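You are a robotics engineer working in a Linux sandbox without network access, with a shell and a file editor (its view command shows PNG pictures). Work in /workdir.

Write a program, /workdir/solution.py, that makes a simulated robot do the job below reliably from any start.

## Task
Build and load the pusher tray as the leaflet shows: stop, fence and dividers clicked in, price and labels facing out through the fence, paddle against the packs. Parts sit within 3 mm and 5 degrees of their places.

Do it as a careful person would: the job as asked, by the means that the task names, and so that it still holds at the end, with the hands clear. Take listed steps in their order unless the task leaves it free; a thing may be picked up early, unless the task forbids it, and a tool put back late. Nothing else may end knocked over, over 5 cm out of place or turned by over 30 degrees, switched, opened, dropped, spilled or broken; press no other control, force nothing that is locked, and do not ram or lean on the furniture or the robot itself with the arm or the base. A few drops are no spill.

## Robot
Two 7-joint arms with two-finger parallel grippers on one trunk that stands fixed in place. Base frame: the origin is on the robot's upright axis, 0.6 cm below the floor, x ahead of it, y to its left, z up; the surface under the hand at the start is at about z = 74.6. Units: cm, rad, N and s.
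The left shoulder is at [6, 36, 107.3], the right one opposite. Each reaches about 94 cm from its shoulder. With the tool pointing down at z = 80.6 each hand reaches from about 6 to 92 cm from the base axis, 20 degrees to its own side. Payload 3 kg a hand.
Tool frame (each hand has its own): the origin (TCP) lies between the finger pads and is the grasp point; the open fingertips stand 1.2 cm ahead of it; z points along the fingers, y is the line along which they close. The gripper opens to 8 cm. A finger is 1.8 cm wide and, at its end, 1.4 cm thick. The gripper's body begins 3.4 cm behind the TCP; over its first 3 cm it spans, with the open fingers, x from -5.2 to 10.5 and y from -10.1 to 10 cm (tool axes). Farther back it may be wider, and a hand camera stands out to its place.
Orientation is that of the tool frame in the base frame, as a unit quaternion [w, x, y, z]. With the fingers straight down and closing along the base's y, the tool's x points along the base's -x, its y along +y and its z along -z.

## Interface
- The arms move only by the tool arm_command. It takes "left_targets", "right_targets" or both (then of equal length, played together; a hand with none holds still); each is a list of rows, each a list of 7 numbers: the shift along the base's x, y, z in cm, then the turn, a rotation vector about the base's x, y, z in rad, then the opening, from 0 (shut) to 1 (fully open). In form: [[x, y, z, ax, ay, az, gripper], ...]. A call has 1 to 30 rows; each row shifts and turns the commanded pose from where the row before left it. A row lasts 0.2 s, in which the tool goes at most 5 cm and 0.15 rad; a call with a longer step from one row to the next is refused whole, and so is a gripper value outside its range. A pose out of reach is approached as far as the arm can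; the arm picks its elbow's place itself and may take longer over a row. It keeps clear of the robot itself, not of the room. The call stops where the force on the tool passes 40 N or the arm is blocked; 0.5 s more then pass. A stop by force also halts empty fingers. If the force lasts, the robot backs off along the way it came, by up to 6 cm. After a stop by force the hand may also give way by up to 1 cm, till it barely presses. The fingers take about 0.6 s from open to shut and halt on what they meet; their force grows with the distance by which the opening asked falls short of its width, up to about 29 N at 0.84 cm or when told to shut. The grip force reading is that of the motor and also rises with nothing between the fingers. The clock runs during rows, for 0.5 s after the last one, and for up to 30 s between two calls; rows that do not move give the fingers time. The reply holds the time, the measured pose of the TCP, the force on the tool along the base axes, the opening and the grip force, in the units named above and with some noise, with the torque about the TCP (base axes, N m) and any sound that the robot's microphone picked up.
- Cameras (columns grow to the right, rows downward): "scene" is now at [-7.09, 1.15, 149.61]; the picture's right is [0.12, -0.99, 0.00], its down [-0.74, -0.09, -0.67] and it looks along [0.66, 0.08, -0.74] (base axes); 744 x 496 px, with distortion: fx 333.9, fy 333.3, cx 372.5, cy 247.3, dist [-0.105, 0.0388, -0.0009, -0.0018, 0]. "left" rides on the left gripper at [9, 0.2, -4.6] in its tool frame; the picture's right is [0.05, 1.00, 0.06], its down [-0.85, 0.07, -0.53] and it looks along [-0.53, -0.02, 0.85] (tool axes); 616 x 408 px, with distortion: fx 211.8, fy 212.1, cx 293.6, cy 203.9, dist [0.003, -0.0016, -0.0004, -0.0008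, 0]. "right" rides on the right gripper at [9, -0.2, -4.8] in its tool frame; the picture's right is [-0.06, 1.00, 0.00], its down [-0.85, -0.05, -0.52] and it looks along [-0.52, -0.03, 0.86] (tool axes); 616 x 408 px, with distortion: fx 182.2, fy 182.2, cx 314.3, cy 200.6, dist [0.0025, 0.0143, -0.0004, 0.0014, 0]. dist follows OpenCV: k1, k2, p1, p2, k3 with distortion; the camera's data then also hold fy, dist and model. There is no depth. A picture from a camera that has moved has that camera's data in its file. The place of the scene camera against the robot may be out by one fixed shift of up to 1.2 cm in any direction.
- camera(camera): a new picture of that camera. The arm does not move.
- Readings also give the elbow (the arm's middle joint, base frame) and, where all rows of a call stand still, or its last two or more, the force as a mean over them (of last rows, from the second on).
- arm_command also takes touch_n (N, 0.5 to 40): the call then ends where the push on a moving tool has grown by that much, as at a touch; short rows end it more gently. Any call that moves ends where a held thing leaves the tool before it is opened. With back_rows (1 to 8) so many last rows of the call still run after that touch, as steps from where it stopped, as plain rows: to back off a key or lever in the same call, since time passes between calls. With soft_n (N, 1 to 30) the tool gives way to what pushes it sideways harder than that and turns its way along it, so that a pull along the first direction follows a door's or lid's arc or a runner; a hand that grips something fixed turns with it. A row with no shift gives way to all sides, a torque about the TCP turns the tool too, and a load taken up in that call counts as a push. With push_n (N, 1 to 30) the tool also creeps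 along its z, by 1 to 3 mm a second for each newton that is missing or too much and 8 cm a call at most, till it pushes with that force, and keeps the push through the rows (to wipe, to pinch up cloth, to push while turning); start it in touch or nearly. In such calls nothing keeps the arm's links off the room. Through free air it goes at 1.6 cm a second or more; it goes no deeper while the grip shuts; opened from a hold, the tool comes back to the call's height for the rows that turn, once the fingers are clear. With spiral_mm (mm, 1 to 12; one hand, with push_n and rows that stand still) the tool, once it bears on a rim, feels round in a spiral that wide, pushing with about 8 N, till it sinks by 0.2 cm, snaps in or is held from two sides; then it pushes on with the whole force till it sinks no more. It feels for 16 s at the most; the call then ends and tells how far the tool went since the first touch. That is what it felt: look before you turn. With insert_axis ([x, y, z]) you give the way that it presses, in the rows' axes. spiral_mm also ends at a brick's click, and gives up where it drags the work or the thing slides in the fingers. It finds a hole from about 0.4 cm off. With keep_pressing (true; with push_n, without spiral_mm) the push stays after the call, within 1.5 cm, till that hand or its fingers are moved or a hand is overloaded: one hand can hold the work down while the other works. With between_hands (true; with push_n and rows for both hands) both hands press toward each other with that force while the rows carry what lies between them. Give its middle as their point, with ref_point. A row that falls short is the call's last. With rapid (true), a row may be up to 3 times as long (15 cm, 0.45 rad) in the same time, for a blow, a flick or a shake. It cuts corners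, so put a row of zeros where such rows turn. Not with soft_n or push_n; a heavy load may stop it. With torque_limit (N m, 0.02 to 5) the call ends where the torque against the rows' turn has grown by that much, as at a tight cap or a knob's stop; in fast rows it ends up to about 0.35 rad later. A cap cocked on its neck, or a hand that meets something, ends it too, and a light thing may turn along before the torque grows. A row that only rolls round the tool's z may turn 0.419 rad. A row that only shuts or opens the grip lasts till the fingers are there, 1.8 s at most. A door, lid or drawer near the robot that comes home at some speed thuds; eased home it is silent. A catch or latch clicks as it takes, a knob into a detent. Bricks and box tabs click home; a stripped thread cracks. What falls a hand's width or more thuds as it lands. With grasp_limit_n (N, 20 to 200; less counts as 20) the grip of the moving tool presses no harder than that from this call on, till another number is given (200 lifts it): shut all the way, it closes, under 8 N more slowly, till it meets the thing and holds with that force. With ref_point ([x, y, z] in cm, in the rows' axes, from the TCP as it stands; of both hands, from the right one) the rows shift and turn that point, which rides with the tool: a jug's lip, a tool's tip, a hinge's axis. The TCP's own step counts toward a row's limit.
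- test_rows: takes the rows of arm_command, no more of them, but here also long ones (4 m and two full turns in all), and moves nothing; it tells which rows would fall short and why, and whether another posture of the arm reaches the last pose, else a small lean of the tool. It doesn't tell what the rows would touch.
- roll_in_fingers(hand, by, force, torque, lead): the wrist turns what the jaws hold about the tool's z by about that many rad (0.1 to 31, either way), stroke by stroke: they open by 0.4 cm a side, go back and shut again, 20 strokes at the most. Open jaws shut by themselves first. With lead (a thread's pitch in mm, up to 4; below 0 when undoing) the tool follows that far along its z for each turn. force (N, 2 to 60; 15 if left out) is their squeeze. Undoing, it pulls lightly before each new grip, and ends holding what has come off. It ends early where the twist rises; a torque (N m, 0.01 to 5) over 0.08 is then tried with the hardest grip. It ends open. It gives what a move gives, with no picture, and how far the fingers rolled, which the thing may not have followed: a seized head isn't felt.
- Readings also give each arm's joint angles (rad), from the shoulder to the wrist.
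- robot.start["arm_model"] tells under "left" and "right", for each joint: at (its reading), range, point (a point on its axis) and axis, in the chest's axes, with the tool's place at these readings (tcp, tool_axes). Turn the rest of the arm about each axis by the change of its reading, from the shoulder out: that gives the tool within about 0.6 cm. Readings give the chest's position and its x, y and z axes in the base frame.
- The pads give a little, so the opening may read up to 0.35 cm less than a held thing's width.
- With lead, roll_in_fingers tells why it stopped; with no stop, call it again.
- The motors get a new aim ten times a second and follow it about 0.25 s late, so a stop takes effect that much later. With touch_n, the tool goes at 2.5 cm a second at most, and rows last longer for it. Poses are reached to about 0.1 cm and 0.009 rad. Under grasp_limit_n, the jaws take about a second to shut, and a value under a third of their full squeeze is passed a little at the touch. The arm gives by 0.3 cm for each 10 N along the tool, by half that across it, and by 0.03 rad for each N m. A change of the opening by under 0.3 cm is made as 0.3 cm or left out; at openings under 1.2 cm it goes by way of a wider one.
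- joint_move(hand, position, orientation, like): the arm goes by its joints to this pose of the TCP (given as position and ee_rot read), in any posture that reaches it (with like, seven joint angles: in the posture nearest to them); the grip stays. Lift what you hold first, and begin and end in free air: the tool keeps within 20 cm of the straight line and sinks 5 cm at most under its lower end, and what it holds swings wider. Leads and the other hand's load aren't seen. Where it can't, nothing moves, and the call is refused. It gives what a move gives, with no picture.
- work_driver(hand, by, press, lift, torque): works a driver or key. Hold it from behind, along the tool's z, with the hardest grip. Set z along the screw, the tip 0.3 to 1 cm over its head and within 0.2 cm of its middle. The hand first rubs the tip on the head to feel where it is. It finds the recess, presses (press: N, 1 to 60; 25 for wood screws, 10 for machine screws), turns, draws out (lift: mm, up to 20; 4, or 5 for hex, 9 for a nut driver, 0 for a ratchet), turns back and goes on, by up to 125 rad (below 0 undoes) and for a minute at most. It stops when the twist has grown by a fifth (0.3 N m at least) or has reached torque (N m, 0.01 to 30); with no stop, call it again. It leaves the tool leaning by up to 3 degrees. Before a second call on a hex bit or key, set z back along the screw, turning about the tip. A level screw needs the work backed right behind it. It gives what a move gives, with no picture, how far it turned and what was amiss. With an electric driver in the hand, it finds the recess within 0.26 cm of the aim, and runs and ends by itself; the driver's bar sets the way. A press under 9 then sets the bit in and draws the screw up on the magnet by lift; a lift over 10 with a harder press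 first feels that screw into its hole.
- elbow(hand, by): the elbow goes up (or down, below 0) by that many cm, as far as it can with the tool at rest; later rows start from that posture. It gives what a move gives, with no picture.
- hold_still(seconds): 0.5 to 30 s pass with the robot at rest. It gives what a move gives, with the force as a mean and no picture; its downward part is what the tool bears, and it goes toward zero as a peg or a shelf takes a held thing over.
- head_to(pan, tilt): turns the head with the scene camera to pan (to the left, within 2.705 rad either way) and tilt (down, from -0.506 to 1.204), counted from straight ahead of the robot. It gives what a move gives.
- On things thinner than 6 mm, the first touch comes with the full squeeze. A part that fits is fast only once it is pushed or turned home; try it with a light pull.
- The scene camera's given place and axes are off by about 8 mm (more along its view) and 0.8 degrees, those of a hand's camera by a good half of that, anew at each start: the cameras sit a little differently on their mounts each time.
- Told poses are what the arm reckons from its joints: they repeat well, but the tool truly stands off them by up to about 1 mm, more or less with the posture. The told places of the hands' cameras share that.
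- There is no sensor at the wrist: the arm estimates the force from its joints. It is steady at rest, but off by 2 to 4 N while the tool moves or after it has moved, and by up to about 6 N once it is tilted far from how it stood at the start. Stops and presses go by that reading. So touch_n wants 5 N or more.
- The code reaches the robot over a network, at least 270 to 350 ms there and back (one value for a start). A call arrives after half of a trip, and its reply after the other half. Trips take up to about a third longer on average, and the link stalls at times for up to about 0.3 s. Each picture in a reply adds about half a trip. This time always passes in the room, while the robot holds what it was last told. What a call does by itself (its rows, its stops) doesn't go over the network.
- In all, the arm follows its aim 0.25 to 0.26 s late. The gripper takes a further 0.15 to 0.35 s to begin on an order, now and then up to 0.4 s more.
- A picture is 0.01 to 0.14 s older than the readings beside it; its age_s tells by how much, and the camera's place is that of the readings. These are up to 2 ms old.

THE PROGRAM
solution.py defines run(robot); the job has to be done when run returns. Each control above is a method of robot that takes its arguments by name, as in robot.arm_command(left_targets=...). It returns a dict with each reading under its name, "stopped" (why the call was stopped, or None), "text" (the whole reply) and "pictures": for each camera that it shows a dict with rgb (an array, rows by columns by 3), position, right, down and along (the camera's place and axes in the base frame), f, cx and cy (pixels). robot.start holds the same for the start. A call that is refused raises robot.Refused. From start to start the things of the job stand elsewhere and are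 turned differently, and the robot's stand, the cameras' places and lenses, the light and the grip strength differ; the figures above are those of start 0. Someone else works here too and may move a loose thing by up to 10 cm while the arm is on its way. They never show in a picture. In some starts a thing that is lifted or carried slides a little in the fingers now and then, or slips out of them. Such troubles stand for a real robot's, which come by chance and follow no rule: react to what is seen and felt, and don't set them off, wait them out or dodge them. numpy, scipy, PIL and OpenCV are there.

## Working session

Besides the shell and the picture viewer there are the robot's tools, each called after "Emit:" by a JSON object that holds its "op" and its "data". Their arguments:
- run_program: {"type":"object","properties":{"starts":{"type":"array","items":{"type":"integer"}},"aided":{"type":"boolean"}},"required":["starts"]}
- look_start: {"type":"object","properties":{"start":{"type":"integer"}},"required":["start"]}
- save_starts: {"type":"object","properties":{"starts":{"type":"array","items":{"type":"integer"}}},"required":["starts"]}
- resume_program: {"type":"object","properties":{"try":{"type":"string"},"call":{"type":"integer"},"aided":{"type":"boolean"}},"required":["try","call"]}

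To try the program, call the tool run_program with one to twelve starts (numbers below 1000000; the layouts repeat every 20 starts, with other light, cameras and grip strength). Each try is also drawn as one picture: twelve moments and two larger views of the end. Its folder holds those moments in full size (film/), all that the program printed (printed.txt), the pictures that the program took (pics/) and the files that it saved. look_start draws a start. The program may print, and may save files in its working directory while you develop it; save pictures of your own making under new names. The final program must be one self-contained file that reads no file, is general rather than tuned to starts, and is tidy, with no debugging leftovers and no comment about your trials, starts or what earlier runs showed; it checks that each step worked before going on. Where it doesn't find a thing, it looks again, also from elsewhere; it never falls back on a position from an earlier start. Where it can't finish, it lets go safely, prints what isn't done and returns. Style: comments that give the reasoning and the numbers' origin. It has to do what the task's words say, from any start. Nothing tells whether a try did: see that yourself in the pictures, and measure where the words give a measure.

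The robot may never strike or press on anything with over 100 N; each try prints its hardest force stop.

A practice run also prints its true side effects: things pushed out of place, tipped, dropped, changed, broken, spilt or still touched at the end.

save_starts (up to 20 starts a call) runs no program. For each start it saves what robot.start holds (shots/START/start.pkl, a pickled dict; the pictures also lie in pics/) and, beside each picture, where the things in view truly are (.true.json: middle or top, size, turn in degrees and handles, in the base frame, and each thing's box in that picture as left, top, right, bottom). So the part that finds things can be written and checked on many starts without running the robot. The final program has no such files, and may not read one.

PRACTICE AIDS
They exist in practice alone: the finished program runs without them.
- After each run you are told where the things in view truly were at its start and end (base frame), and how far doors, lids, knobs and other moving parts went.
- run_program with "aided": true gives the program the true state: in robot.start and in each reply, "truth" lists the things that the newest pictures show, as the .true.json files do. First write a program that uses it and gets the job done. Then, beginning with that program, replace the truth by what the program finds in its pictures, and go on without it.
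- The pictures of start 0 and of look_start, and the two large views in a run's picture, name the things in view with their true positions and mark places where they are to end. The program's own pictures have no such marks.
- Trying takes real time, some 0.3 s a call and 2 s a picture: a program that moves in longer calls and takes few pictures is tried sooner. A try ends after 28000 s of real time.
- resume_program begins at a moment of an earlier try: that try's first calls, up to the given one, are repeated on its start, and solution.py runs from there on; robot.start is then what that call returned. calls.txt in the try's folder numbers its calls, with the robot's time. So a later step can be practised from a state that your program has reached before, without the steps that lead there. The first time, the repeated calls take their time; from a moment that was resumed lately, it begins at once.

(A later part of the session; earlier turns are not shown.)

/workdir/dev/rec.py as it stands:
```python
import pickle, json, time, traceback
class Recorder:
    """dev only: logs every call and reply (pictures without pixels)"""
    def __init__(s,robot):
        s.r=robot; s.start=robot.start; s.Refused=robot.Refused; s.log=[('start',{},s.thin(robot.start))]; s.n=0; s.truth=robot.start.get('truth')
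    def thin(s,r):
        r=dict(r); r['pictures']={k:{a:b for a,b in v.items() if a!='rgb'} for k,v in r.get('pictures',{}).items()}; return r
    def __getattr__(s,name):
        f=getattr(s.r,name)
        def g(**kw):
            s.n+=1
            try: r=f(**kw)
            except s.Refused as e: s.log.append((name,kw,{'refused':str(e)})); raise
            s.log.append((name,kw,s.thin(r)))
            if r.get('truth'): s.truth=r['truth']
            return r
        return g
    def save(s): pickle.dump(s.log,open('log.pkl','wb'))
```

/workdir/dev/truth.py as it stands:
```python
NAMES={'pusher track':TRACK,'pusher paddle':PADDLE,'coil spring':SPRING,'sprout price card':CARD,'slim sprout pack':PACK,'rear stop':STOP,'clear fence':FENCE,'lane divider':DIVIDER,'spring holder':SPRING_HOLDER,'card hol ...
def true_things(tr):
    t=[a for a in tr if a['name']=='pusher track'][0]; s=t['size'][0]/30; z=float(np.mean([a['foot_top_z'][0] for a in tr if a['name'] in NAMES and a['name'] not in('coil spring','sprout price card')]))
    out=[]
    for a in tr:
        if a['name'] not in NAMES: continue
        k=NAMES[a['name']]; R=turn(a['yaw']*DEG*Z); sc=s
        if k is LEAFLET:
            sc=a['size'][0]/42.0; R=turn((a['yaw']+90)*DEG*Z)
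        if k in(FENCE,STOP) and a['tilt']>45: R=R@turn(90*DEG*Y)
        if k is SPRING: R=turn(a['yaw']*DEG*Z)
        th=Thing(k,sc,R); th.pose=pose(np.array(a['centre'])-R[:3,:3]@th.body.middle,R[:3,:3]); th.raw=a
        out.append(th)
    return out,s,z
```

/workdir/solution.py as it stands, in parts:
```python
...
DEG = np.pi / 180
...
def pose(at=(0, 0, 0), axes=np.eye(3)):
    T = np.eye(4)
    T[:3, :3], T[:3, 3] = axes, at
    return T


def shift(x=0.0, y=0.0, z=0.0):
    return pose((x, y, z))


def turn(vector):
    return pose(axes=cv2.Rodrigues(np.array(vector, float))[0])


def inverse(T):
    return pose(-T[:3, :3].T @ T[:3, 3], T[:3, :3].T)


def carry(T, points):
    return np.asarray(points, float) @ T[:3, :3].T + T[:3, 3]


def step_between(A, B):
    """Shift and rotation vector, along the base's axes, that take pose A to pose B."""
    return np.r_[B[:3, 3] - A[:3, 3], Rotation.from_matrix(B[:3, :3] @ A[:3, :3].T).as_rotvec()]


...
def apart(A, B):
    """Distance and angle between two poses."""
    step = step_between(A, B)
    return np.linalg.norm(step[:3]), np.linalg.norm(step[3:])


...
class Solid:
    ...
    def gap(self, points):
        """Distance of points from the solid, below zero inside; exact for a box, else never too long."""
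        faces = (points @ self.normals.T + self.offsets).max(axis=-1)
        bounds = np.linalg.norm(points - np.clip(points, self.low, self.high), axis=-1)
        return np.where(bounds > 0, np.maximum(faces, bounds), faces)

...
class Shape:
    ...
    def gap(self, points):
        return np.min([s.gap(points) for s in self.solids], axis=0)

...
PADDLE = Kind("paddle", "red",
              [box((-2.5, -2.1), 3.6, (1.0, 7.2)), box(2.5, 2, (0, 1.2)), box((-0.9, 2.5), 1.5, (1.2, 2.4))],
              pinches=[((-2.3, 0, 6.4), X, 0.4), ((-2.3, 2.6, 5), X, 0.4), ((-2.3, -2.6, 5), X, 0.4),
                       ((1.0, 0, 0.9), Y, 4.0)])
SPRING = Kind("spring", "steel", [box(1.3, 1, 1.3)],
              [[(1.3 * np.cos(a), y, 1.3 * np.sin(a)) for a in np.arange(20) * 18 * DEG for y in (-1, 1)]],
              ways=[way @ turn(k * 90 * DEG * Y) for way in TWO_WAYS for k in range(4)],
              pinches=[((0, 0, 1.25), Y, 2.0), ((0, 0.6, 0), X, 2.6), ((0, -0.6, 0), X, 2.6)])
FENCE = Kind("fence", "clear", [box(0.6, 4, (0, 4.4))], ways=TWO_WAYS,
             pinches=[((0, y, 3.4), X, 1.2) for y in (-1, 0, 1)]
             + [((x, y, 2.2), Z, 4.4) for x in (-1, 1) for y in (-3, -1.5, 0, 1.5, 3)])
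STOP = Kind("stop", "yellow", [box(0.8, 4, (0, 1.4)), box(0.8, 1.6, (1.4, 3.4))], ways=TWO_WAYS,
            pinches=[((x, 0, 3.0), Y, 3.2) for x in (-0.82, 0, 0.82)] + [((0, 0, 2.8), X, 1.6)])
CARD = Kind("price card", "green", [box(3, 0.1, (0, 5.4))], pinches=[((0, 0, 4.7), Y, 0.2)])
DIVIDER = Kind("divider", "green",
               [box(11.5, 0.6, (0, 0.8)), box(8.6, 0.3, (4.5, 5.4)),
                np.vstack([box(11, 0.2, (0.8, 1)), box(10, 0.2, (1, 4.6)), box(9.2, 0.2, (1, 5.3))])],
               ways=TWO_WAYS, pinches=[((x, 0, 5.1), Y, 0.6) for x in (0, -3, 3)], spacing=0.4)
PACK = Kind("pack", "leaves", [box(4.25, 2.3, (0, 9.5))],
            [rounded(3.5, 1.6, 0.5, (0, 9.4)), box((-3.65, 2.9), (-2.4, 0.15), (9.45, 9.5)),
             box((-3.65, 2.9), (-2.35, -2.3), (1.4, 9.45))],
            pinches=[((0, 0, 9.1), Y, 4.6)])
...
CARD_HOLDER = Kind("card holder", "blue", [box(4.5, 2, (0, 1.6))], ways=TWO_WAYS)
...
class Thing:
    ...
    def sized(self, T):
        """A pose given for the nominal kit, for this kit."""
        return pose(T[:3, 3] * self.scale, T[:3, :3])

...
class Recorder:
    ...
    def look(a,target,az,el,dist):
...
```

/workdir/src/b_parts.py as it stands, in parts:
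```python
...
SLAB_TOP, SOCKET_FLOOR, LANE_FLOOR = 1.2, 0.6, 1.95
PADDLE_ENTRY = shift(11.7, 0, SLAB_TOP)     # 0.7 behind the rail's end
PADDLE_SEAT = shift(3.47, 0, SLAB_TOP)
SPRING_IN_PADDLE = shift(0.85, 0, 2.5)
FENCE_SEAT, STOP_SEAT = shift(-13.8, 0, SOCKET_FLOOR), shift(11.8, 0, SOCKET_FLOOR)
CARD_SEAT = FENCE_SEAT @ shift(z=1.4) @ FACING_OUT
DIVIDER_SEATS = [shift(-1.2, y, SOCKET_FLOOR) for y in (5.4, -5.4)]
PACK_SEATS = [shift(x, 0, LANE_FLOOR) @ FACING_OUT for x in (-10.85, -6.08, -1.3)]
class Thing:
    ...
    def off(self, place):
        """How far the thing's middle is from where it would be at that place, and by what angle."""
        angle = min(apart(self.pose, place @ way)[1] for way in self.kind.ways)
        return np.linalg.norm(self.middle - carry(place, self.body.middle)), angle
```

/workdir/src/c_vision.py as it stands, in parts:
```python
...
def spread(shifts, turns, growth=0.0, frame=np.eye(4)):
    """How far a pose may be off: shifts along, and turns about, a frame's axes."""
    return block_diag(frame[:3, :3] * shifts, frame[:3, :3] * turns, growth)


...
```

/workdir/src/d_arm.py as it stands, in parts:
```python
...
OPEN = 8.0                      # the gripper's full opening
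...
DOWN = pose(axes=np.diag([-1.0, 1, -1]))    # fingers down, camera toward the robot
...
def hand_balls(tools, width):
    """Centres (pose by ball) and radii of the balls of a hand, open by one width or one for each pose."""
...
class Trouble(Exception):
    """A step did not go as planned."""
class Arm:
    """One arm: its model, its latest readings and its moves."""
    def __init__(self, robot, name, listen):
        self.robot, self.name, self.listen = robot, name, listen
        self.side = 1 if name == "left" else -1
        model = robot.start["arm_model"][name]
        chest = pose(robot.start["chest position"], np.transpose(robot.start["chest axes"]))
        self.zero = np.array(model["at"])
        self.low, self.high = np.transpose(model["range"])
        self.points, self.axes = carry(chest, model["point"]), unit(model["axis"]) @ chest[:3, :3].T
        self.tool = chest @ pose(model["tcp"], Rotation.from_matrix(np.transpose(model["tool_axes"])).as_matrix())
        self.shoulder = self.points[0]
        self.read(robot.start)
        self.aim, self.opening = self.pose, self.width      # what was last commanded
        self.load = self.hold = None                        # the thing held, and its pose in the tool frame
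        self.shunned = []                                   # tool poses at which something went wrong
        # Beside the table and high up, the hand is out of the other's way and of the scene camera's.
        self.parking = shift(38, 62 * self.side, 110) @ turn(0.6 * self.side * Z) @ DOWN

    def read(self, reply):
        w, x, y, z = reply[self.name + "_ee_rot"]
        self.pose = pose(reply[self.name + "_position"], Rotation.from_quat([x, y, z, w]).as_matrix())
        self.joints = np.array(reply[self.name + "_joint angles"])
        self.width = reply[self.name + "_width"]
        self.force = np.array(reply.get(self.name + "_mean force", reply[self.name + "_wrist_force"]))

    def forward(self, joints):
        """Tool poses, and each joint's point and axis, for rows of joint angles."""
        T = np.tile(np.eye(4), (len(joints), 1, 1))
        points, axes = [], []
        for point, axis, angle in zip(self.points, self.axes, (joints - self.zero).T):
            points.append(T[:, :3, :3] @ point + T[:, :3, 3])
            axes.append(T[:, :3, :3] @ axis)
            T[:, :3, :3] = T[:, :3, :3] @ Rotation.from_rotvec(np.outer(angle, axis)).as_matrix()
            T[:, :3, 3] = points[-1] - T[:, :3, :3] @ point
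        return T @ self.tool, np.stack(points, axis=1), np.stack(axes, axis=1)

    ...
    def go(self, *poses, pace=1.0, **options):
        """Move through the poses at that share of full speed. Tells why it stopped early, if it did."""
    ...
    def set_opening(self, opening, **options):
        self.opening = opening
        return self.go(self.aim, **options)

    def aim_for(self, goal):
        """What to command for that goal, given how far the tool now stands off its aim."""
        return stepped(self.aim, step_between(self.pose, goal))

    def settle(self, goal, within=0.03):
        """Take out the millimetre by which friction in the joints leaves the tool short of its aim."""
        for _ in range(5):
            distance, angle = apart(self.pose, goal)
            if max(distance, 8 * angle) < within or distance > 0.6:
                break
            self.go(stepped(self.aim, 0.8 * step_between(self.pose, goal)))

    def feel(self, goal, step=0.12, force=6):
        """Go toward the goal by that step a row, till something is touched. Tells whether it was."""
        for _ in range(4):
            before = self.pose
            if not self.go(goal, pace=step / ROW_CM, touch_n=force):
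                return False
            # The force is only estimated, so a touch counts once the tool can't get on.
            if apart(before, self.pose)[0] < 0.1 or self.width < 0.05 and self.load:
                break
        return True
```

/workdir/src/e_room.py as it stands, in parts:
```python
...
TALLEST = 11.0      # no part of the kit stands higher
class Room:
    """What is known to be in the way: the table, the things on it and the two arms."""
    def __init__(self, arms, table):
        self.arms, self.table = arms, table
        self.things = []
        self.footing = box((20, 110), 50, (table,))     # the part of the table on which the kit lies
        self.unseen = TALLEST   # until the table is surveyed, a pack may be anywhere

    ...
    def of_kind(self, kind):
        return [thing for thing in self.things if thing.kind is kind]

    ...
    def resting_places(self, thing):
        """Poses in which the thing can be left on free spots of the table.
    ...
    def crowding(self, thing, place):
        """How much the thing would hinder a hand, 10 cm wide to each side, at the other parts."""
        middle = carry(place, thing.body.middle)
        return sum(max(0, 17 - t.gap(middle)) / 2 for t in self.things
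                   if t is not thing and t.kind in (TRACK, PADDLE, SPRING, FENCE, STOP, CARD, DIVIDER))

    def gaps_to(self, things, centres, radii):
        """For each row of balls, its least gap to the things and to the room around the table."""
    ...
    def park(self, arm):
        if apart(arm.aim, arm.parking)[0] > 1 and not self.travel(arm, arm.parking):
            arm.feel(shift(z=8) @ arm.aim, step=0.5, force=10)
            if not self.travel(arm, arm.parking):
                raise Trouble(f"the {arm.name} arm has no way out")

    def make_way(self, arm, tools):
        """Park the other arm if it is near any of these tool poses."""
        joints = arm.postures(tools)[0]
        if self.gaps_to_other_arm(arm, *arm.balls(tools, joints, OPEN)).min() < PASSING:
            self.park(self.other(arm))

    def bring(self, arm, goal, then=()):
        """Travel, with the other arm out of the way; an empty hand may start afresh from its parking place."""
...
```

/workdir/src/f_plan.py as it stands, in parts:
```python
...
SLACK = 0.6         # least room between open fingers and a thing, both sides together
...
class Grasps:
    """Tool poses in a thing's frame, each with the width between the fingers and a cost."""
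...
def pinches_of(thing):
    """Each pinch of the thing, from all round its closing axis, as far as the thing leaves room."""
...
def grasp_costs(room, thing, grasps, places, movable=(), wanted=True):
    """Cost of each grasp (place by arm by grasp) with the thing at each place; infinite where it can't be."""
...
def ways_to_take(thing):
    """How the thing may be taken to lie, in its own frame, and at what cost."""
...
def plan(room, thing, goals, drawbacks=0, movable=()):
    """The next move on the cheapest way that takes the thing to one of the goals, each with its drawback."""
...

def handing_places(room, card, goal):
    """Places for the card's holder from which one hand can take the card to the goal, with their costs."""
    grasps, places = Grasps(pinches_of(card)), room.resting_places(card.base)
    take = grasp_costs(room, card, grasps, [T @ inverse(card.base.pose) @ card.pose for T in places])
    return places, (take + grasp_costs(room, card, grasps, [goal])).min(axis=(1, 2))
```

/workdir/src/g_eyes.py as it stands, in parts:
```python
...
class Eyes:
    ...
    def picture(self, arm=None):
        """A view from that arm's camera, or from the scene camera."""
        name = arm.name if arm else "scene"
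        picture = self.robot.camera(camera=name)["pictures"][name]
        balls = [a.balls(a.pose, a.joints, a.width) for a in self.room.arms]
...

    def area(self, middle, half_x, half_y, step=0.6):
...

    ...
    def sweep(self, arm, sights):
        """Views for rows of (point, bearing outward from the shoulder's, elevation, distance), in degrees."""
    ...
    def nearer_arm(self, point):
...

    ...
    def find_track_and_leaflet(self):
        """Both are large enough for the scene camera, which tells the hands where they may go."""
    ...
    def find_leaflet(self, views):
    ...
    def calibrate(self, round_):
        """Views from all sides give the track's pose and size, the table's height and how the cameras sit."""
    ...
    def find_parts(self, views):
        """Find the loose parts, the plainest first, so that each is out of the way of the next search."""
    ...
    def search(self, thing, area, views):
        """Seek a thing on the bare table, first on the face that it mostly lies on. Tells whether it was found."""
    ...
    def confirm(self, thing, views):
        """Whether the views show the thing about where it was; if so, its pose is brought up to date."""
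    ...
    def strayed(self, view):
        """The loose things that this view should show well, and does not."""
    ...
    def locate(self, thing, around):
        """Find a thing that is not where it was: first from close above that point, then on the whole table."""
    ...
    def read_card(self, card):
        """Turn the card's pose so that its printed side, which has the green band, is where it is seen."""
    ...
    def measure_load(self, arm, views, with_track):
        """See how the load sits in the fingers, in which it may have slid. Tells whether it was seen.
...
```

```bash
cd /workdir && cat > src/h_hands.py <<'E'
# ---------------------------------------------------------------------------------------------
# Handling: taking, carrying, setting down and pressing
# ---------------------------------------------------------------------------------------------

FINGERTIP = 1.2     # ahead of the TCP
GENTLE, FIRM = 20, 200      # limits of the grip's force: the least there is, and none
OVER = 2.5          # a load is looked at this far above the highest thing that it is to pass


def up(height, T):
    return shift(z=height) @ T


class Hands:
    def __init__(self, room, eyes):
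        self.room, self.eyes = room, eyes

    def clear_above(self, tool):
        """The tool pose raised till the whole hand is above anything that may stand on the table."""
        centres, radii = hand_balls(tool, OPEN)
        return up(max(self.room.table + TALLEST + 0.5 - (centres[..., 2] - radii).min(), 4), tool)

    def opening_for(self, tool, thing, width, spare):
        """The widest opening, up to so much more than the thing's width, that its neighbours allow."""
        openings = np.minimum(width + np.linspace(spare, SLACK, 5), OPEN)
        gaps = self.room.gaps_to([t for t in self.room.things if t is not thing], *hand_balls([tool] * 5, openings))
        return openings[np.argmax(gaps >= min(0.4, gaps[-1] - 0.01))]

    def still_there(self, arm, thing):
        """Look whether the thing and its neighbours are as planned; find them again if they are not."""
        view, planned = self.eyes.picture(arm), thing.pose
        lost = [] if self.eyes.confirm(thing, [view]) else [thing]
        lost += [other for other in self.eyes.strayed(view) if other not in (thing, thing.base)]
        distance, angle = thing.off(planned)
        if not lost and distance < 1 and angle < 12 * DEG:
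            return True
        arm.go(self.clear_above(arm.aim), pace=0.5)
        for other in lost:
            self.eyes.locate(other, other.middle)
        return False

    def grip(self, thing, move):
        """Shut the fingers on the thing. Tells whether it was still where the move was planned for."""
        room, arm = self.room, move.arm
        room.park(room.other(arm))
        arm.opening = OPEN
        room.bring(arm, self.clear_above(thing.pose @ move.grasp), [thing.pose @ move.grasp])
        if not self.still_there(arm, thing):
            return False
        tool = thing.pose @ move.grasp
        top = carry(thing.pose, thing.body.corners)[:, 2].max()
        near = up(max(top + 2.2 - tool[2, 3], 2), tool)
        touched = False
        if arm.aim[2, 3] > near[2, 3] + 2:
            touched = arm.feel(near, step=0.5, force=8)
            if not touched and not self.still_there(arm, thing):
                return False
        tool = thing.pose @ move.grasp
        if not touched:
            arm.opening = self.opening_for(tool, thing, move.width, 2.4)
            arm.go(up(arm.aim[2, 3] - tool[2, 3], tool))
            touched = arm.feel(arm.aim_for(tool), step=0.25) and arm.pose[2, 3] > tool[2, 3] + 0.35
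        if touched:
            arm.shunned.append(tool)
            raise Trouble(f"the hand met something on its way to the {thing.kind.name}")
        if thing.kind is CARD:      # a thin thing would be met with the full squeeze
            arm.set_opening(1.2)
        arm.set_opening(0, grasp_limit_n=GENTLE if thing.kind is PACK else FIRM)
        note("grip", thing, None, arm.width, move.width, *step_between(tool, arm.pose)[:3])  # DEV
        if not max(move.width - 0.45, move.width / 3) < arm.width < move.width + 0.35:
            arm.shunned.append(tool)
            raise Trouble(f"the fingers missed the {thing.kind.name}")
        # The jaws have centred and squared the thing between them.
        arm.hold = pose((inverse(arm.pose) @ tool)[:3, 3] * [1, 0, 1]) @ move.hold
        arm.load, arm.gripped, thing.base = thing, arm.width, None
        return True

    def fetch(self, thing, goals):
        """Get the thing into a hand that can take it to a goal; goals() gives them and their drawbacks."""
        room = self.room
        for _ in range(10):
            held = room.holder(thing)
            movable = [] if held or thing.kind is PACK else [pack for pack in room.of_kind(PACK) if not pack.base]
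            move = plan(room, thing, *goals(), movable)
            note("plan", thing, None, plan.cost[0], move.arm.side, move.final, len(move.blockers))  # DEV
            if move.blockers:
                self.set_aside(move.blockers[0])
                continue
            if not held:
                if not self.grip(thing, move):
                    continue
                move.arm.go(up(3.5, move.arm.aim), pace=0.2)
                move.arm.check_load()
            if move.final:
                return move
            self.set_down(move)
        raise Trouble(f"could not get hold of the {thing.kind.name}")

    def set_aside(self, thing):
        def goals():
            places = self.room.resting_places(thing)
            return places, [self.room.crowding(thing, place) for place in places]

        self.set_down(self.fetch(thing, goals))

    def tool_for(self, arm, place):
        """The tool pose that puts the load at that place, however it now sits in the fingers."""
        grasp = Grasps([(inverse(arm.hold), arm.width - SLACK / 2, 0)])
        if np.isinf(grasp_costs(self.room, arm.load, grasp, [up(0.2, place)])[0, self.room.arms.index(arm), 0]):
            raise Trouble(f"the {arm.load.kind.name} has slid too far in the fingers")
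        return place @ inverse(arm.hold)

    def set_down(self, move):
        arm = move.arm
        tool = move.place @ inverse(arm.hold)
        self.room.bring(arm, up(OVER, tool), [tool])
        arm.check_load()
        self.eyes.measure_load(arm, [self.eyes.picture(arm)], with_track=False)
        tool = self.tool_for(arm, move.place)
        arm.go(up(OVER - 0.5, tool), pace=0.3)
        if not arm.feel(up(0.5, tool), step=0.3):
            arm.feel(arm.aim_for(up(-1, tool)))
        note("down", arm.load, None, arm.pose[2, 3] - tool[2, 3])  # DEV
        if arm.pose[2, 3] > tool[2, 3] + 0.9:
            arm.shunned.append(tool)
            raise Trouble(f"something lies where the {arm.load.kind.name} was to be set down")
        self.release(arm)

    def release(self, arm, base=None):
        arm.check_load()
        thing, arm.load = arm.load, None
        thing.base = base
        arm.set_opening(self.opening_for(arm.pose, thing, arm.width, 1.6))
        arm.go(up(2, arm.aim), pace=0.15)
        arm.go(self.clear_above(arm.aim), pace=0.5)

    def hold_over(self, arm, seat, depth):
        """Bring the load above its seat in the track, and measure both with both hands' cameras.

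        The hand's own camera sees a flat part edge on; the other hand looks at its face.
        """
        room, eyes, watcher = self.room, self.eyes, self.room.other(arm)
        for _ in range(3):
            tool = room.track.pose @ seat @ inverse(arm.hold)
            room.bring(arm, up(depth + OVER, tool), [up(depth, tool)])
            facing = np.arctan2(tool[1, 1], tool[0, 1]) + np.array([25, -25, 155, -155]) * DEG
            points = carry(arm.load.pose, arm.load.look.points[::max(1, len(arm.load.look.points) // 30)])
            views = [view for view in (eyes.look(watcher, points, facing, 35, 22), eyes.picture(arm)) if view]
            arm.check_load()
            if eyes.measure_load(arm, views, with_track=True):
                return
            if eyes.confirm(room.track, views):
                watcher.shunned.append(watcher.pose)
            else:
                eyes.search(room.track, eyes.area(room.track.middle, 14, 14, 1), views)
        raise Trouble(f"the {arm.load.kind.name} is not to be made out in the fingers")

    def lower_into(self, arm, seat, depth, across, short=0.35):
        """Lower the load, by feel, that deep between its guides till it is no more than short of its seat.

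        Where it lands on their rim, it is tried a little to either side along across, its own axis.
        """
        room = self.room
        place = room.track.pose @ seat
        tool = self.tool_for(arm, place)
        room.make_way(arm, [up(depth, tool), up(depth / 2, tool), tool])
        arm.go(up(depth + OVER - 0.5, tool), pace=0.3)
        for aside in (0, 0.1, -0.1, 0.2, -0.2):
            goal = pose(aside * place[:3, :3] @ across) @ tool
            arm.go(arm.aim_for(up(depth + 0.5, goal)), pace=0.15)
            arm.settle(up(depth + 0.5, goal))
            touched = False
            if depth > 1.5:
                touched = (arm.feel(arm.aim_for(up(depth - 0.7, goal)))
                           or arm.feel(arm.aim_for(up(0.5, goal)), step=0.35))
            if not touched:
                arm.feel(arm.aim_for(up(-0.5, goal)))
            arm.check_load()
            note("lower", arm.load, None, aside, *step_between(goal, arm.pose)[:3])  # DEV
            if arm.pose[2, 3] < goal[2, 3] + short:
                return
            arm.go(up(goal[2, 3] + depth + 0.5 - arm.pose[2, 3], arm.aim), pace=0.15)
        raise Trouble(f"the {arm.load.kind.name} does not go into its seat")

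    def press(self, thing, point, clicked):
        """Press on a point of the thing's top with the shut fingertips, harder and harder till clicked()."""
        room = self.room
        grasps = Grasps((pose(point) @ turn(angle * DEG * Z) @ DOWN @ turn(lean * DEG * Y)
                         @ shift(0.8 * np.sign(lean), 0, -FINGERTIP), 0, abs(lean) / 8)
                        for angle in range(0, 360, 15) for lean in (0, 10, -10, 20, -20, 30, -30))
        costs = grasp_costs(room, thing, grasps, [thing.pose])[0]
        costs += [[0.002 * apart(arm.pose, thing.pose @ T)[0] + 0.1 * apart(arm.pose, thing.pose @ T)[1]
                   for T in grasps.tools] for arm in room.arms]
        if np.isinf(costs.min()):
            raise Trouble(f"no hand can press on the {thing.kind.name}")
        arm, grasp = np.unravel_index(costs.argmin(), costs.shape)
        arm, tool = room.arms[arm], thing.pose @ grasps.tools[grasp]
        arm.opening = 0
        room.bring(arm, up(OVER, tool), [tool])
        touched = arm.feel(arm.aim_for(up(0.5, tool)), step=0.4) or arm.feel(arm.aim_for(up(-0.8, tool)))
        note("press", thing, None, touched, *step_between(tool, arm.pose)[:3])  # DEV
        if touched and abs(arm.pose[2, 3] - tool[2, 3]) < 0.45:
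            # The arm gives about 1 cm for 28 N, so each step adds some 6 N; the robot stops at 40 N.
            for _ in range(7):
                if clicked() or arm.force[2] > 32 or arm.go(up(-0.22, arm.aim)):
                    break
        note("pressed", thing, None, clicked(), *arm.force, *step_between(tool, arm.pose)[:3])  # DEV
        arm.go(up(1, tool), pace=0.15)
        arm.go(self.clear_above(tool), pace=0.5)
E
cat > src/i_job.py <<'E'
# ---------------------------------------------------------------------------------------------
# The job, in the leaflet's order
# ---------------------------------------------------------------------------------------------

TRIES = 6
NEAR_ENOUGH = 0.25, 4 * DEG     # the task's 3 mm and 5 degrees, less what the cameras may be off


class Job:
    def __init__(self, robot):
        self.room = Room([Arm(robot, name, self.listen) for name in ("left", "right")], 74.2)
        self.eyes = Eyes(robot, self.room)
        self.hands = Hands(self.room, self.eyes)
        self.snaps = 0          # how many have been heard
        self.seats = {}         # each part in the tray, with its seat
        self.homes = {}         # each holder that was moved, with where it stood
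        self.surveys = 0

    def listen(self, reply):
        self.snaps += any(sound in str(reply.get("heard")) for sound in ("snap", "click"))
        for arm in self.room.arms:
            arm.read(reply)
            if arm.holding():
                self.room.move(arm.load, arm.pose @ arm.hold)

    def steps(self):
        front, middle, rear = PACK_SEATS
        return [("find the parts", self.survey),
                ("slide the paddle on", self.fit_paddle),
                ("put the spring in", self.fit_spring),
                ("click the fence in", self.click_in, FENCE, FENCE_SEAT),
                ("click the stop in", self.click_in, STOP, STOP_SEAT),
                ("put the price card in", self.fit_card),
                ("leave the card's holder where it was", self.put_holder_back),
                ("click the first divider in", self.click_in, DIVIDER, DIVIDER_SEATS[0]),
                ("click the second divider in", self.click_in, DIVIDER, DIVIDER_SEATS[1]),
                ("load the front pack", self.load_outer_pack, front, 1),
                ("load the rear pack", self.load_outer_pack, rear, -1),
                ("load the middle pack", self.load_middle_pack, middle),
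                ("check the finished tray", self.inspect)]

    def attempt(self, step, *arguments):
        """Do a step, starting over from what is then seen whenever it goes wrong. Tells whether it is done."""
        for number in range(TRIES):
            try:
                if number:
                    self.recover()
                step(*arguments)
                return True
            except Trouble as trouble:
                print(f"Trouble: {trouble}")
        return False

    def recover(self):
        """Lift the hands clear, and find what has slipped out of them."""
        room = self.room
        for arm in room.arms:
            if arm.load and not arm.holding():
                room.lost.append(arm.load)
                arm.load = None
            if apart(arm.pose, arm.parking)[0] > 1:
                arm.aim = arm.pose
                if not arm.load:
                    arm.set_opening(min(arm.width + 1.5, OPEN))
                arm.feel(up(4, arm.aim), step=0.4, force=12)
        while room.lost:
            self.eyes.locate(room.lost[0], room.lost[0].middle)
            room.lost.pop(0)

    def finish(self):
        """Leave whatever is still held on the table, and take the hands away."""
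        for arm in self.room.arms:
            if arm.holding():
                self.hands.set_aside(arm.load)
        for arm in self.room.arms:
            self.room.park(arm)

    def survey(self):
        room, eyes = self.room, self.eyes
        for arm in room.arms:       # first above the leaflet's height, wherever it may stand
            arm.go(pose((min(arm.aim[0, 3], 52), arm.aim[1, 3], 112), arm.aim[:3, :3]))
            room.park(arm)
        scene = eyes.find_track_and_leaflet()
        self.surveys += 1
        views = eyes.calibrate(self.surveys - 1)
        fit({room.track: spread(0, 0)}, scene, room.things, (12, 8, 5, 3, 2), [eyes.cameras["scene"]])
        eyes.find_leaflet(scene)
        eyes.find_parts(views)
        note("survey", None, None)  # DEV

    def next_part(self, kind):
        """The part of that kind to go on with: one that has been begun, else the nearest to the track."""
        parts = [part for part in self.room.of_kind(kind) if part not in self.seats]
        return min(parts, key=lambda part: (not self.room.holder(part), self.room.track.gap(part.middle)))

    def bring_over(self, part, seat, depth):
        """Hold the part above its seat. Gives the arm, and the seat as the part is turned to go into it."""
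        track, seat = self.room.track, part.sized(seat)
        move = self.hands.fetch(part, lambda: ([track.pose @ seat @ way for way in part.kind.ways], 0))
        seat = min((seat @ way for way in part.kind.ways), key=lambda T: apart(track.pose @ T, move.place)[1])
        self.hands.hold_over(move.arm, seat, depth)
        return move.arm, seat

    def check(self, part, seat):
        """Make sure that the part is in its seat; before it counts as amiss, it is looked at from more sides."""
        room, eyes = self.room, self.eyes
        views = [eyes.picture(arm) for arm in room.arms if apart(arm.pose, arm.parking)[0] > 1]
        for sights in ([], [(part.middle, bearing, 55, 22) for bearing in (-50, 10, 70)]):
            views += eyes.sweep(eyes.nearer_arm(part.middle), sights) if sights else []
            seen = eyes.confirm(part, views)
            note("check", part, None, seen, *part.off(room.track.pose @ seat))  # DEV
            if seen and np.less(part.off(room.track.pose @ seat), NEAR_ENOUGH).all():
                self.seats[part] = seat
                return
        if not seen:
            room.lost.append(part)
        raise Trouble(f"the {part.kind.name} is not in its seat")

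    def fit_paddle(self):
        """Set the paddle down behind the rail and slide it on, bearing lightly on the track."""
        room, hands, paddle = self.room, self.hands, self.next_part(PADDLE)
        arm, entry = self.bring_over(paddle, PADDLE_ENTRY, 0)
        hands.lower_into(arm, entry, 0, X)
        seat = paddle.sized(PADDLE_SEAT)
        arm.go(up(-0.1, arm.aim))
        start, track = arm.aim, room.track.pose
        room.make_way(arm, [start, track @ seat @ inverse(arm.hold)])
        # The track is so light that a paddle butting against the rail would push it along unfelt.
        for station, step in ((entry @ shift(-2.5), 0.2), (seat @ shift(0.5), 0.4), (seat, 0.1)):
            ahead = track[:3, 0] * (track[:3, 0] @ (room.track.pose @ station - paddle.pose)[:3, 3])
            stuck = arm.feel(pose(ahead) @ arm.aim, step, force=10)
            views = [self.eyes.picture(a) for a in room.arms if apart(a.pose, a.parking)[0] > 1]
            seen = self.eyes.measure_load(arm, views, with_track=True)
            note("slide", paddle, None, stuck, seen, *arm.force, *step_between(track, room.track.pose)[:2], *(inverse(room.track.pose @ station) @ paddle.pose)[:3, 3])  # DEV
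            if stuck or not seen or apart(track, room.track.pose)[0] > 0.5:
                arm.go(start, pace=0.1)
                raise Trouble("the paddle does not slide on to the rail")
        hands.release(arm, room.track)
        self.check(paddle, seat)

    def fit_spring(self):
        room, spring, paddle = self.room, self.next_part(SPRING), self.room.of_kind(PADDLE)[0]
        along = (inverse(room.track.pose) @ paddle.pose)[0, 3] / paddle.scale
        arm, seat = self.bring_over(spring, shift(along, 0, SLAB_TOP) @ SPRING_IN_PADDLE, 1.2)
        self.hands.lower_into(arm, seat, 1.2, Y)
        self.hands.release(arm, paddle)
        self.check(spring, seat)

    def click_in(self, kind, seat):
        """Set a part into its socket, let go and press it home."""
        room, hands, part = self.room, self.hands, self.next_part(kind)
        snaps = self.snaps
        along, across = (X, Y) if kind is DIVIDER else (Y, X)
        arm, seat = self.bring_over(part, seat, SLAB_TOP - SOCKET_FLOOR)
        hands.lower_into(arm, seat, SLAB_TOP - SOCKET_FLOOR, across)
        hands.release(arm, room.track)
        part.pose = room.track.pose @ seat
        top = part.body.corners[part.body.corners[:, 2] > part.body.high[2] - 0.01]
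        for share in (0, 0.6, -0.6):
            if self.snaps == snaps:
                hands.press(part, top.mean(axis=0) + share * (top @ along).max() * along, lambda: self.snaps > snaps)
        if self.snaps == snaps:
            room.lost.append(part)
            raise Trouble(f"the {kind.name} did not click")
        self.seats[part] = seat

    def fit_card(self):
        room, hands, card = self.room, self.hands, self.next_part(CARD)
        if card.base and card.base.kind is CARD_HOLDER:
            if not self.eyes.read_card(card):
                room.lost.append(card)
                raise Trouble("the price card is not to be read")
            goal = room.track.pose @ card.sized(CARD_SEAT)
            if not within_one_reach(room, card, goal):
                self.homes.setdefault(card.base, card.base.pose)
                hands.set_down(hands.fetch(card.base, lambda: handing_places(room, card, goal)))
        depth = 3 * card.scale
        arm, seat = self.bring_over(card, CARD_SEAT, depth)
        hands.lower_into(arm, seat, depth, Y)
        hands.release(arm, room.track)
        self.check(card, seat)

    def put_holder_back(self):
        for holder, home in self.homes.items():
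            self.hands.set_down(self.hands.fetch(holder, lambda: ([home], 0)))

    def load_outer_pack(self, seat, inward):
        """Lower a pack half a centimetre clear of the fence or the paddle, then move it up to them."""
        room, hands, pack = self.room, self.hands, self.next_part(PACK)
        depth = 6.5 * pack.scale
        arm, clear = self.bring_over(pack, shift(0.5 * inward) @ seat, depth)
        hands.lower_into(arm, clear, depth, Y)
        seat = pack.sized(seat)
        tool = room.track.pose @ seat @ inverse(arm.hold)
        tool[2, 3] = arm.pose[2, 3] + 0.08
        arm.go(up(0.15, arm.aim), tool, pace=0.04)
        arm.settle(tool)
        hands.release(arm, room.track)
        self.check(pack, seat)

    def load_middle_pack(self, seat):
        """There is no room for fingers between the packs: this one slides down the last bit by itself."""
        room, hands, pack = self.room, self.hands, self.next_part(PACK)
        arm, seat = self.bring_over(pack, up(1.9, seat), 7.6 * pack.scale)
        tool = hands.tool_for(arm, room.track.pose @ seat)
        room.make_way(arm, [up(4, tool), tool])
        arm.go(up(8.2 * pack.scale, tool), pace=0.2)
        arm.settle(up(8.2 * pack.scale, tool))
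        if arm.feel(arm.aim_for(up(6.5, tool))) or arm.feel(arm.aim_for(tool), step=0.35):
            raise Trouble("the middle pack does not go between the others")
        hands.release(arm, room.track)
        seat = up(-1.9 * pack.scale, seat)
        pack.pose = room.track.pose @ seat
        self.check(pack, seat)

    def inspect(self):
        pass


def run(robot):
    job = Job(robot)
    steps = job.steps()
    while steps and job.attempt(*steps[0][1:]):
        steps.pop(0)
    job.attempt(job.finish)
    print("Not done: " + "; ".join(name for name, *_ in steps) if steps else "The tray is built and loaded.")
E
python - <<'E'
p='/workdir/src/d_arm.py'; s=open(p).read()
s=s.replace('''        self.shunned = []  ''','''        self.gripped = 0                                    # its width
        self.shunned = []  ''')
s=s.replace('''    def forward(self''','''    def holding(self):
        return self.load is not None and self.width > 0.4 * self.gripped

    def check_load(self):
        if not self.holding():
            raise Trouble(f"the {self.load.kind.name} has slipped out of the fingers")

    def forward(self''')
s=s.replace("or self.width < 0.05 and self.load:","or self.load and not self.holding():")
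open(p,'w').write(s)
p='/workdir/src/e_room.py'; s=open(p).read()
s=s.replace('''        self.things = []
''','''        self.things = []
        self.lost = []          # those of them that have to be sought anew
''')
open(p,'w').write(s)
p='/workdir/src/f_plan.py'; s=open(p).read()
old=s[s.index("def handing_places"):]
s=s.replace(old,'''def card_costs(room, card, places, goal):
    """For each place of the card, the cost of taking it to the goal in one move, packs aside."""
    grasps, packs = Grasps(pinches_of(card)), room.of_kind(PACK)
    costs = grasp_costs(room, card, grasps, places, packs) + grasp_costs(room, card, grasps, [goal], packs)
    return costs.min(axis=(1, 2))


def within_one_reach(room, card, goal):
    return np.isfinite(card_costs(room, card, [card.pose @ way for way, _ in ways_to_take(card)], goal)).any()


def handing_places(room, card, goal):
    """Places for the card's holder from which one hand can take the card to the goal, with their costs."""
    places = room.resting_places(card.base)
    return places, card_costs(room, card, [T @ inverse(card.base.pose) @ card.pose for T in places], goal)
''')
open(p,'w').write(s)
E
cat > dev/wrap.py <<'E'
# ---- dev wrapper: log, compare with the truth where given (never used for control)
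_run=run; _J={}
_init=Job.__init__
def _i(self,robot): _J['job']=self; _init(self,robot)
Job.__init__=_i
_print=print
def print(*a):
    t=' '.join(map(str,a)); _J['f'].write('%4d !!! %s\n'%(_calls(),t)); _J['f'].flush(); _print('[%d] %s'%(_calls(),t[:110]))
def _calls(): return sum(1 for l in _J['r'].log if l[0] not in('test_rows','start'))
def _true():
    tr=_J['r'].truth
    if not tr: return []
    for a in tr:
        if a['name']=='pusher track': _J['tr']=a
    return true_things([a for a in tr if a['name']!='pusher track']+[_J['tr']])[0] if 'tr' in _J else []
def _err(th):
    c=[t for t in _true() if t.kind is th.kind]
    if not c: return ''
    t=min(c,key=lambda t:np.linalg.norm(t.middle-th.middle))
    return ' err(%.2f %.2f %.2f|%.0f t%d)'%(*(th.middle-t.middle),th.off(t.pose)[1]/DEG,t.raw['tilt'])
def note(what,thing,seen,*v):
    t=[l[2]['time'] for l in _J['r'].log[-6:] if 'time' in l[2]]
    s='%4d %5.0f %-8s %-13s'%(_calls(),t[-1] if t else 0,what,thing.kind.name if thing else '')
    if seen: s+=' sup %.2f'%seen.support+(' mer %.2f'%seen.merit if what=='search' else ' moved %.2f %.1f'%(seen.off(thing.pose)[0],seen.off(thing.pose)[1]/DEG))+_err(seen)
    _J['f'].write(s+' '+' '.join('%.2f'%x for x in v)+'\n'); _J['f'].flush()
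    job=_J['job']; _J['states'].append((len(_J['r'].log),_calls(),what,job.room.things.index(thing) if thing in job.room.things else None,_state(job)))
def _state(job):
    R=job.room; ix=lambda t:R.things.index(t) if t in R.things else None
    return dict(things=[(t.kind.name,t.scale,t.pose,ix(t.base)) for t in R.things],table=R.table,footing=R.footing,unseen=R.unseen,cams={n:c.error for n,c in job.eyes.cameras.items()},
        arms=[(ix(a.load),a.hold,a.gripped,a.aim,a.opening) for a in R.arms],seats={ix(t):s for t,s in job.seats.items()})
_att=Job.attempt
def _a(self,step,*a): note('STEP '+step.__name__,None,None,time.process_time()); _save(); return _att(self,step,*a)
Job.attempt=_a
def _save(): _J['r'].save(); pickle.dump(_J['states'],open('states.pkl','wb'))
def run(robot):
    _J.update(r=Recorder(robot),f=open('notes.txt','w'),states=[])
    try: _run(_J['r'])
    except Exception: _print(traceback.format_exc()[-900:])
    note('END',None,None,time.process_time()); _save()
E
cat > dev/build.sh <<'E'
#!/bin/sh
cd /workdir; for f in src/*.py dev/truth.py dev/rec.py dev/wrap.py $@; do cat $f; echo; echo; done > solution.py; python -m py_compile solution.py
E
chmod +x dev/build.sh; dev/build.sh; python -m pyflakes solution.py 2>&1 | head; wc solution.py
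```

```text
python3.13: No module named pyflakes
  1974  12398 103414 solution.py
```

Emit:
{"op": "run_program", "data": {"starts": [1,7], "aided": true}}

```text
start 1: the program ran to its end; ended at 526 s after 267 calls; force stops 0; side effects: pt card is still touched; picture: runs/009_start1/film.png
truly, at the start (base frame, cm): pusher track middle [44.3, -5.5, 74.1], turned -81.0 degrees; pusher paddle middle [63.8, -25.8, 76.7], turned -41.0 degrees; coil spring middle [41.6, -30.0, 75.1], turned 99.0 degrees; sprout price card middle [44.5, 21.4, 76.2], turned -74.0 degrees; slim sprout pack middle [56.7, 20.3, 77.8], turned 26.0 degrees; slim sprout pack middle [27.0, -22.2, 77.8], turned -92.0 degrees; slim sprout pack middle [54.1, 33.5, 77.8], turned -99.0 degrees; rear stop middle [52.4, -30.6, 73.9], turned 73.0 degrees; clear fence middle [38.5, 20.0, 73.7], turned 10.0 degrees; lane divider middle [27.5, -4.1, 75.8], turned -95.0 degrees; lane divider middle [32.4, -12.5, 75.8], turned -88.0 degrees; spring holder middle [41.6, -30.0, 73.9], turned -81.0 degrees; card holder middle [44.4, 21.3, 73.9], turned -74.0 degrees; leaflet middle [74.7, 6.3, 85.7], turned -97.0 degrees
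truly, at the end (base frame, cm): pusher track middle [44.3, -5.5, 74.1], turned -81.0 degrees; pusher paddle middle [44.9, -9.0, 77.8], turned -81.0 degrees; coil spring middle [45.1, -9.8, 76.9], turned 99.0 degrees; sprout price card middle [44.6, 21.4, 119.6], turned -75.0 degrees; slim sprout pack middle [56.7, 20.3, 77.8], turned 26.0 degrees; slim sprout pack middle [27.0, -22.2, 77.8], turned -92.0 degrees; slim sprout pack middle [54.1, 33.5, 77.8], turned -99.0 degrees; rear stop middle [46.1, -16.9, 75.4], turned -81.0 degrees; clear fence middle [42.2, 7.8, 75.9], turned 99.0 degrees; lane divider middle [27.5, -4.1, 75.8], turned -95.0 degrees; lane divider middle [32.4, -12.5, 75.8], turned -88.0 degrees; plum middle [40.7, 89.7, 76.1], turned -9.0 degrees; plum middle [47.5, 89.7, 76.1], turned 81.0 degrees
[209] Trouble: the right arm has no clear way
[210] Trouble: the right arm has no clear way
[211] Trouble: the right arm has no clear way
[212] Trouble: the right arm has no clear way
[213] Trouble: the right arm has no clear way
[214] Trouble: the right arm has no clear way
[214] Trouble: there is no way to move the price card
[215] Trouble: there is no way to move the price card
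[216] Trouble: there is no way to move the price card
[217] Trouble: there is no way to move the price card
[218] Trouble: there is no way to move the price card
[219] Trouble: there is no way to move the price card
[219] Not done: put the price card in; leave the card's holder where it was; click the first divider in; click the s

start 7: the program ran to its end; ended at 413 s after 220 calls; force stops 0; side effects: none; picture: runs/009_start7/film.png
truly, at the start (base frame, cm): pusher track middle [48.0, -9.2, 74.1], turned -93.0 degrees; pusher paddle middle [51.7, -31.0, 76.8], turned 113.0 degrees; coil spring middle [40.5, -34.7, 75.2], turned 95.0 degrees; sprout price card middle [33.4, -34.8, 76.3], turned -68.0 degrees; slim sprout pack middle [55.5, 12.9, 78.0], turned 0.0 degrees; slim sprout pack middle [49.0, 22.0, 78.0], turned 23.0 degrees; slim sprout pack middle [57.9, 34.4, 78.0], turned -110.0 degrees; rear stop middle [32.6, 16.7, 74.0], turned -120.0 degrees; clear fence middle [60.3, -40.1, 73.7], turned 97.0 degrees; lane divider middle [28.0, -13.9, 75.9], turned -91.0 degrees; lane divider middle [32.4, -4.5, 75.9], turned -92.0 degrees; spring holder middle [40.5, -34.7, 74.0], turned -85.0 degrees; leaflet middle [71.5, -5.4, 85.5], turned -92.0 degrees; card holder middle [33.2, -34.8, 74.0], turned -68.0 degrees
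truly, at the end (base frame, cm): pusher track middle [48.0, -9.2, 74.1], turned -93.0 degrees; pusher paddle middle [47.3, 30.2, 76.8], turned -30.0 degrees; coil spring middle [40.5, -34.7, 75.2], turned 95.0 degrees; sprout price card middle [33.4, -34.8, 76.3], turned -68.0 degrees; slim sprout pack middle [55.5, 12.9, 78.0], turned 0.0 degrees; slim sprout pack middle [49.0, 22.0, 78.0], turned 23.0 degrees; slim sprout pack middle [57.9, 34.4, 78.0], turned -110.0 degrees; rear stop middle [32.6, 16.7, 74.0], turned -120.0 degrees; clear fence middle [60.3, -40.1, 73.7], turned 97.0 degrees; lane divider middle [28.0, -13.9, 75.9], turned -91.0 degrees; lane divider middle [32.4, -4.5, 75.9], turned -92.0 degrees
[64] Trouble: the left arm has no way out
[78] Trouble: the left arm has no way out
[96] Trouble: the left arm has no way out
[114] Trouble: the left arm has no way out
[132] Trouble: the left arm has no way out
[151] Trouble: the left arm has no way out
[152] Trouble: the left arm has no way out
[156] Trouble: the left arm has no way out
[170] Trouble: the left arm has no way out
[175] Trouble: the left arm has no way out
[180] Trouble: the left arm has no way out
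[185] Trouble: the left arm has no way out
[185] Not done: slide the paddle on; put the spring in; click the fence in; click the stop in; put the price card in
```

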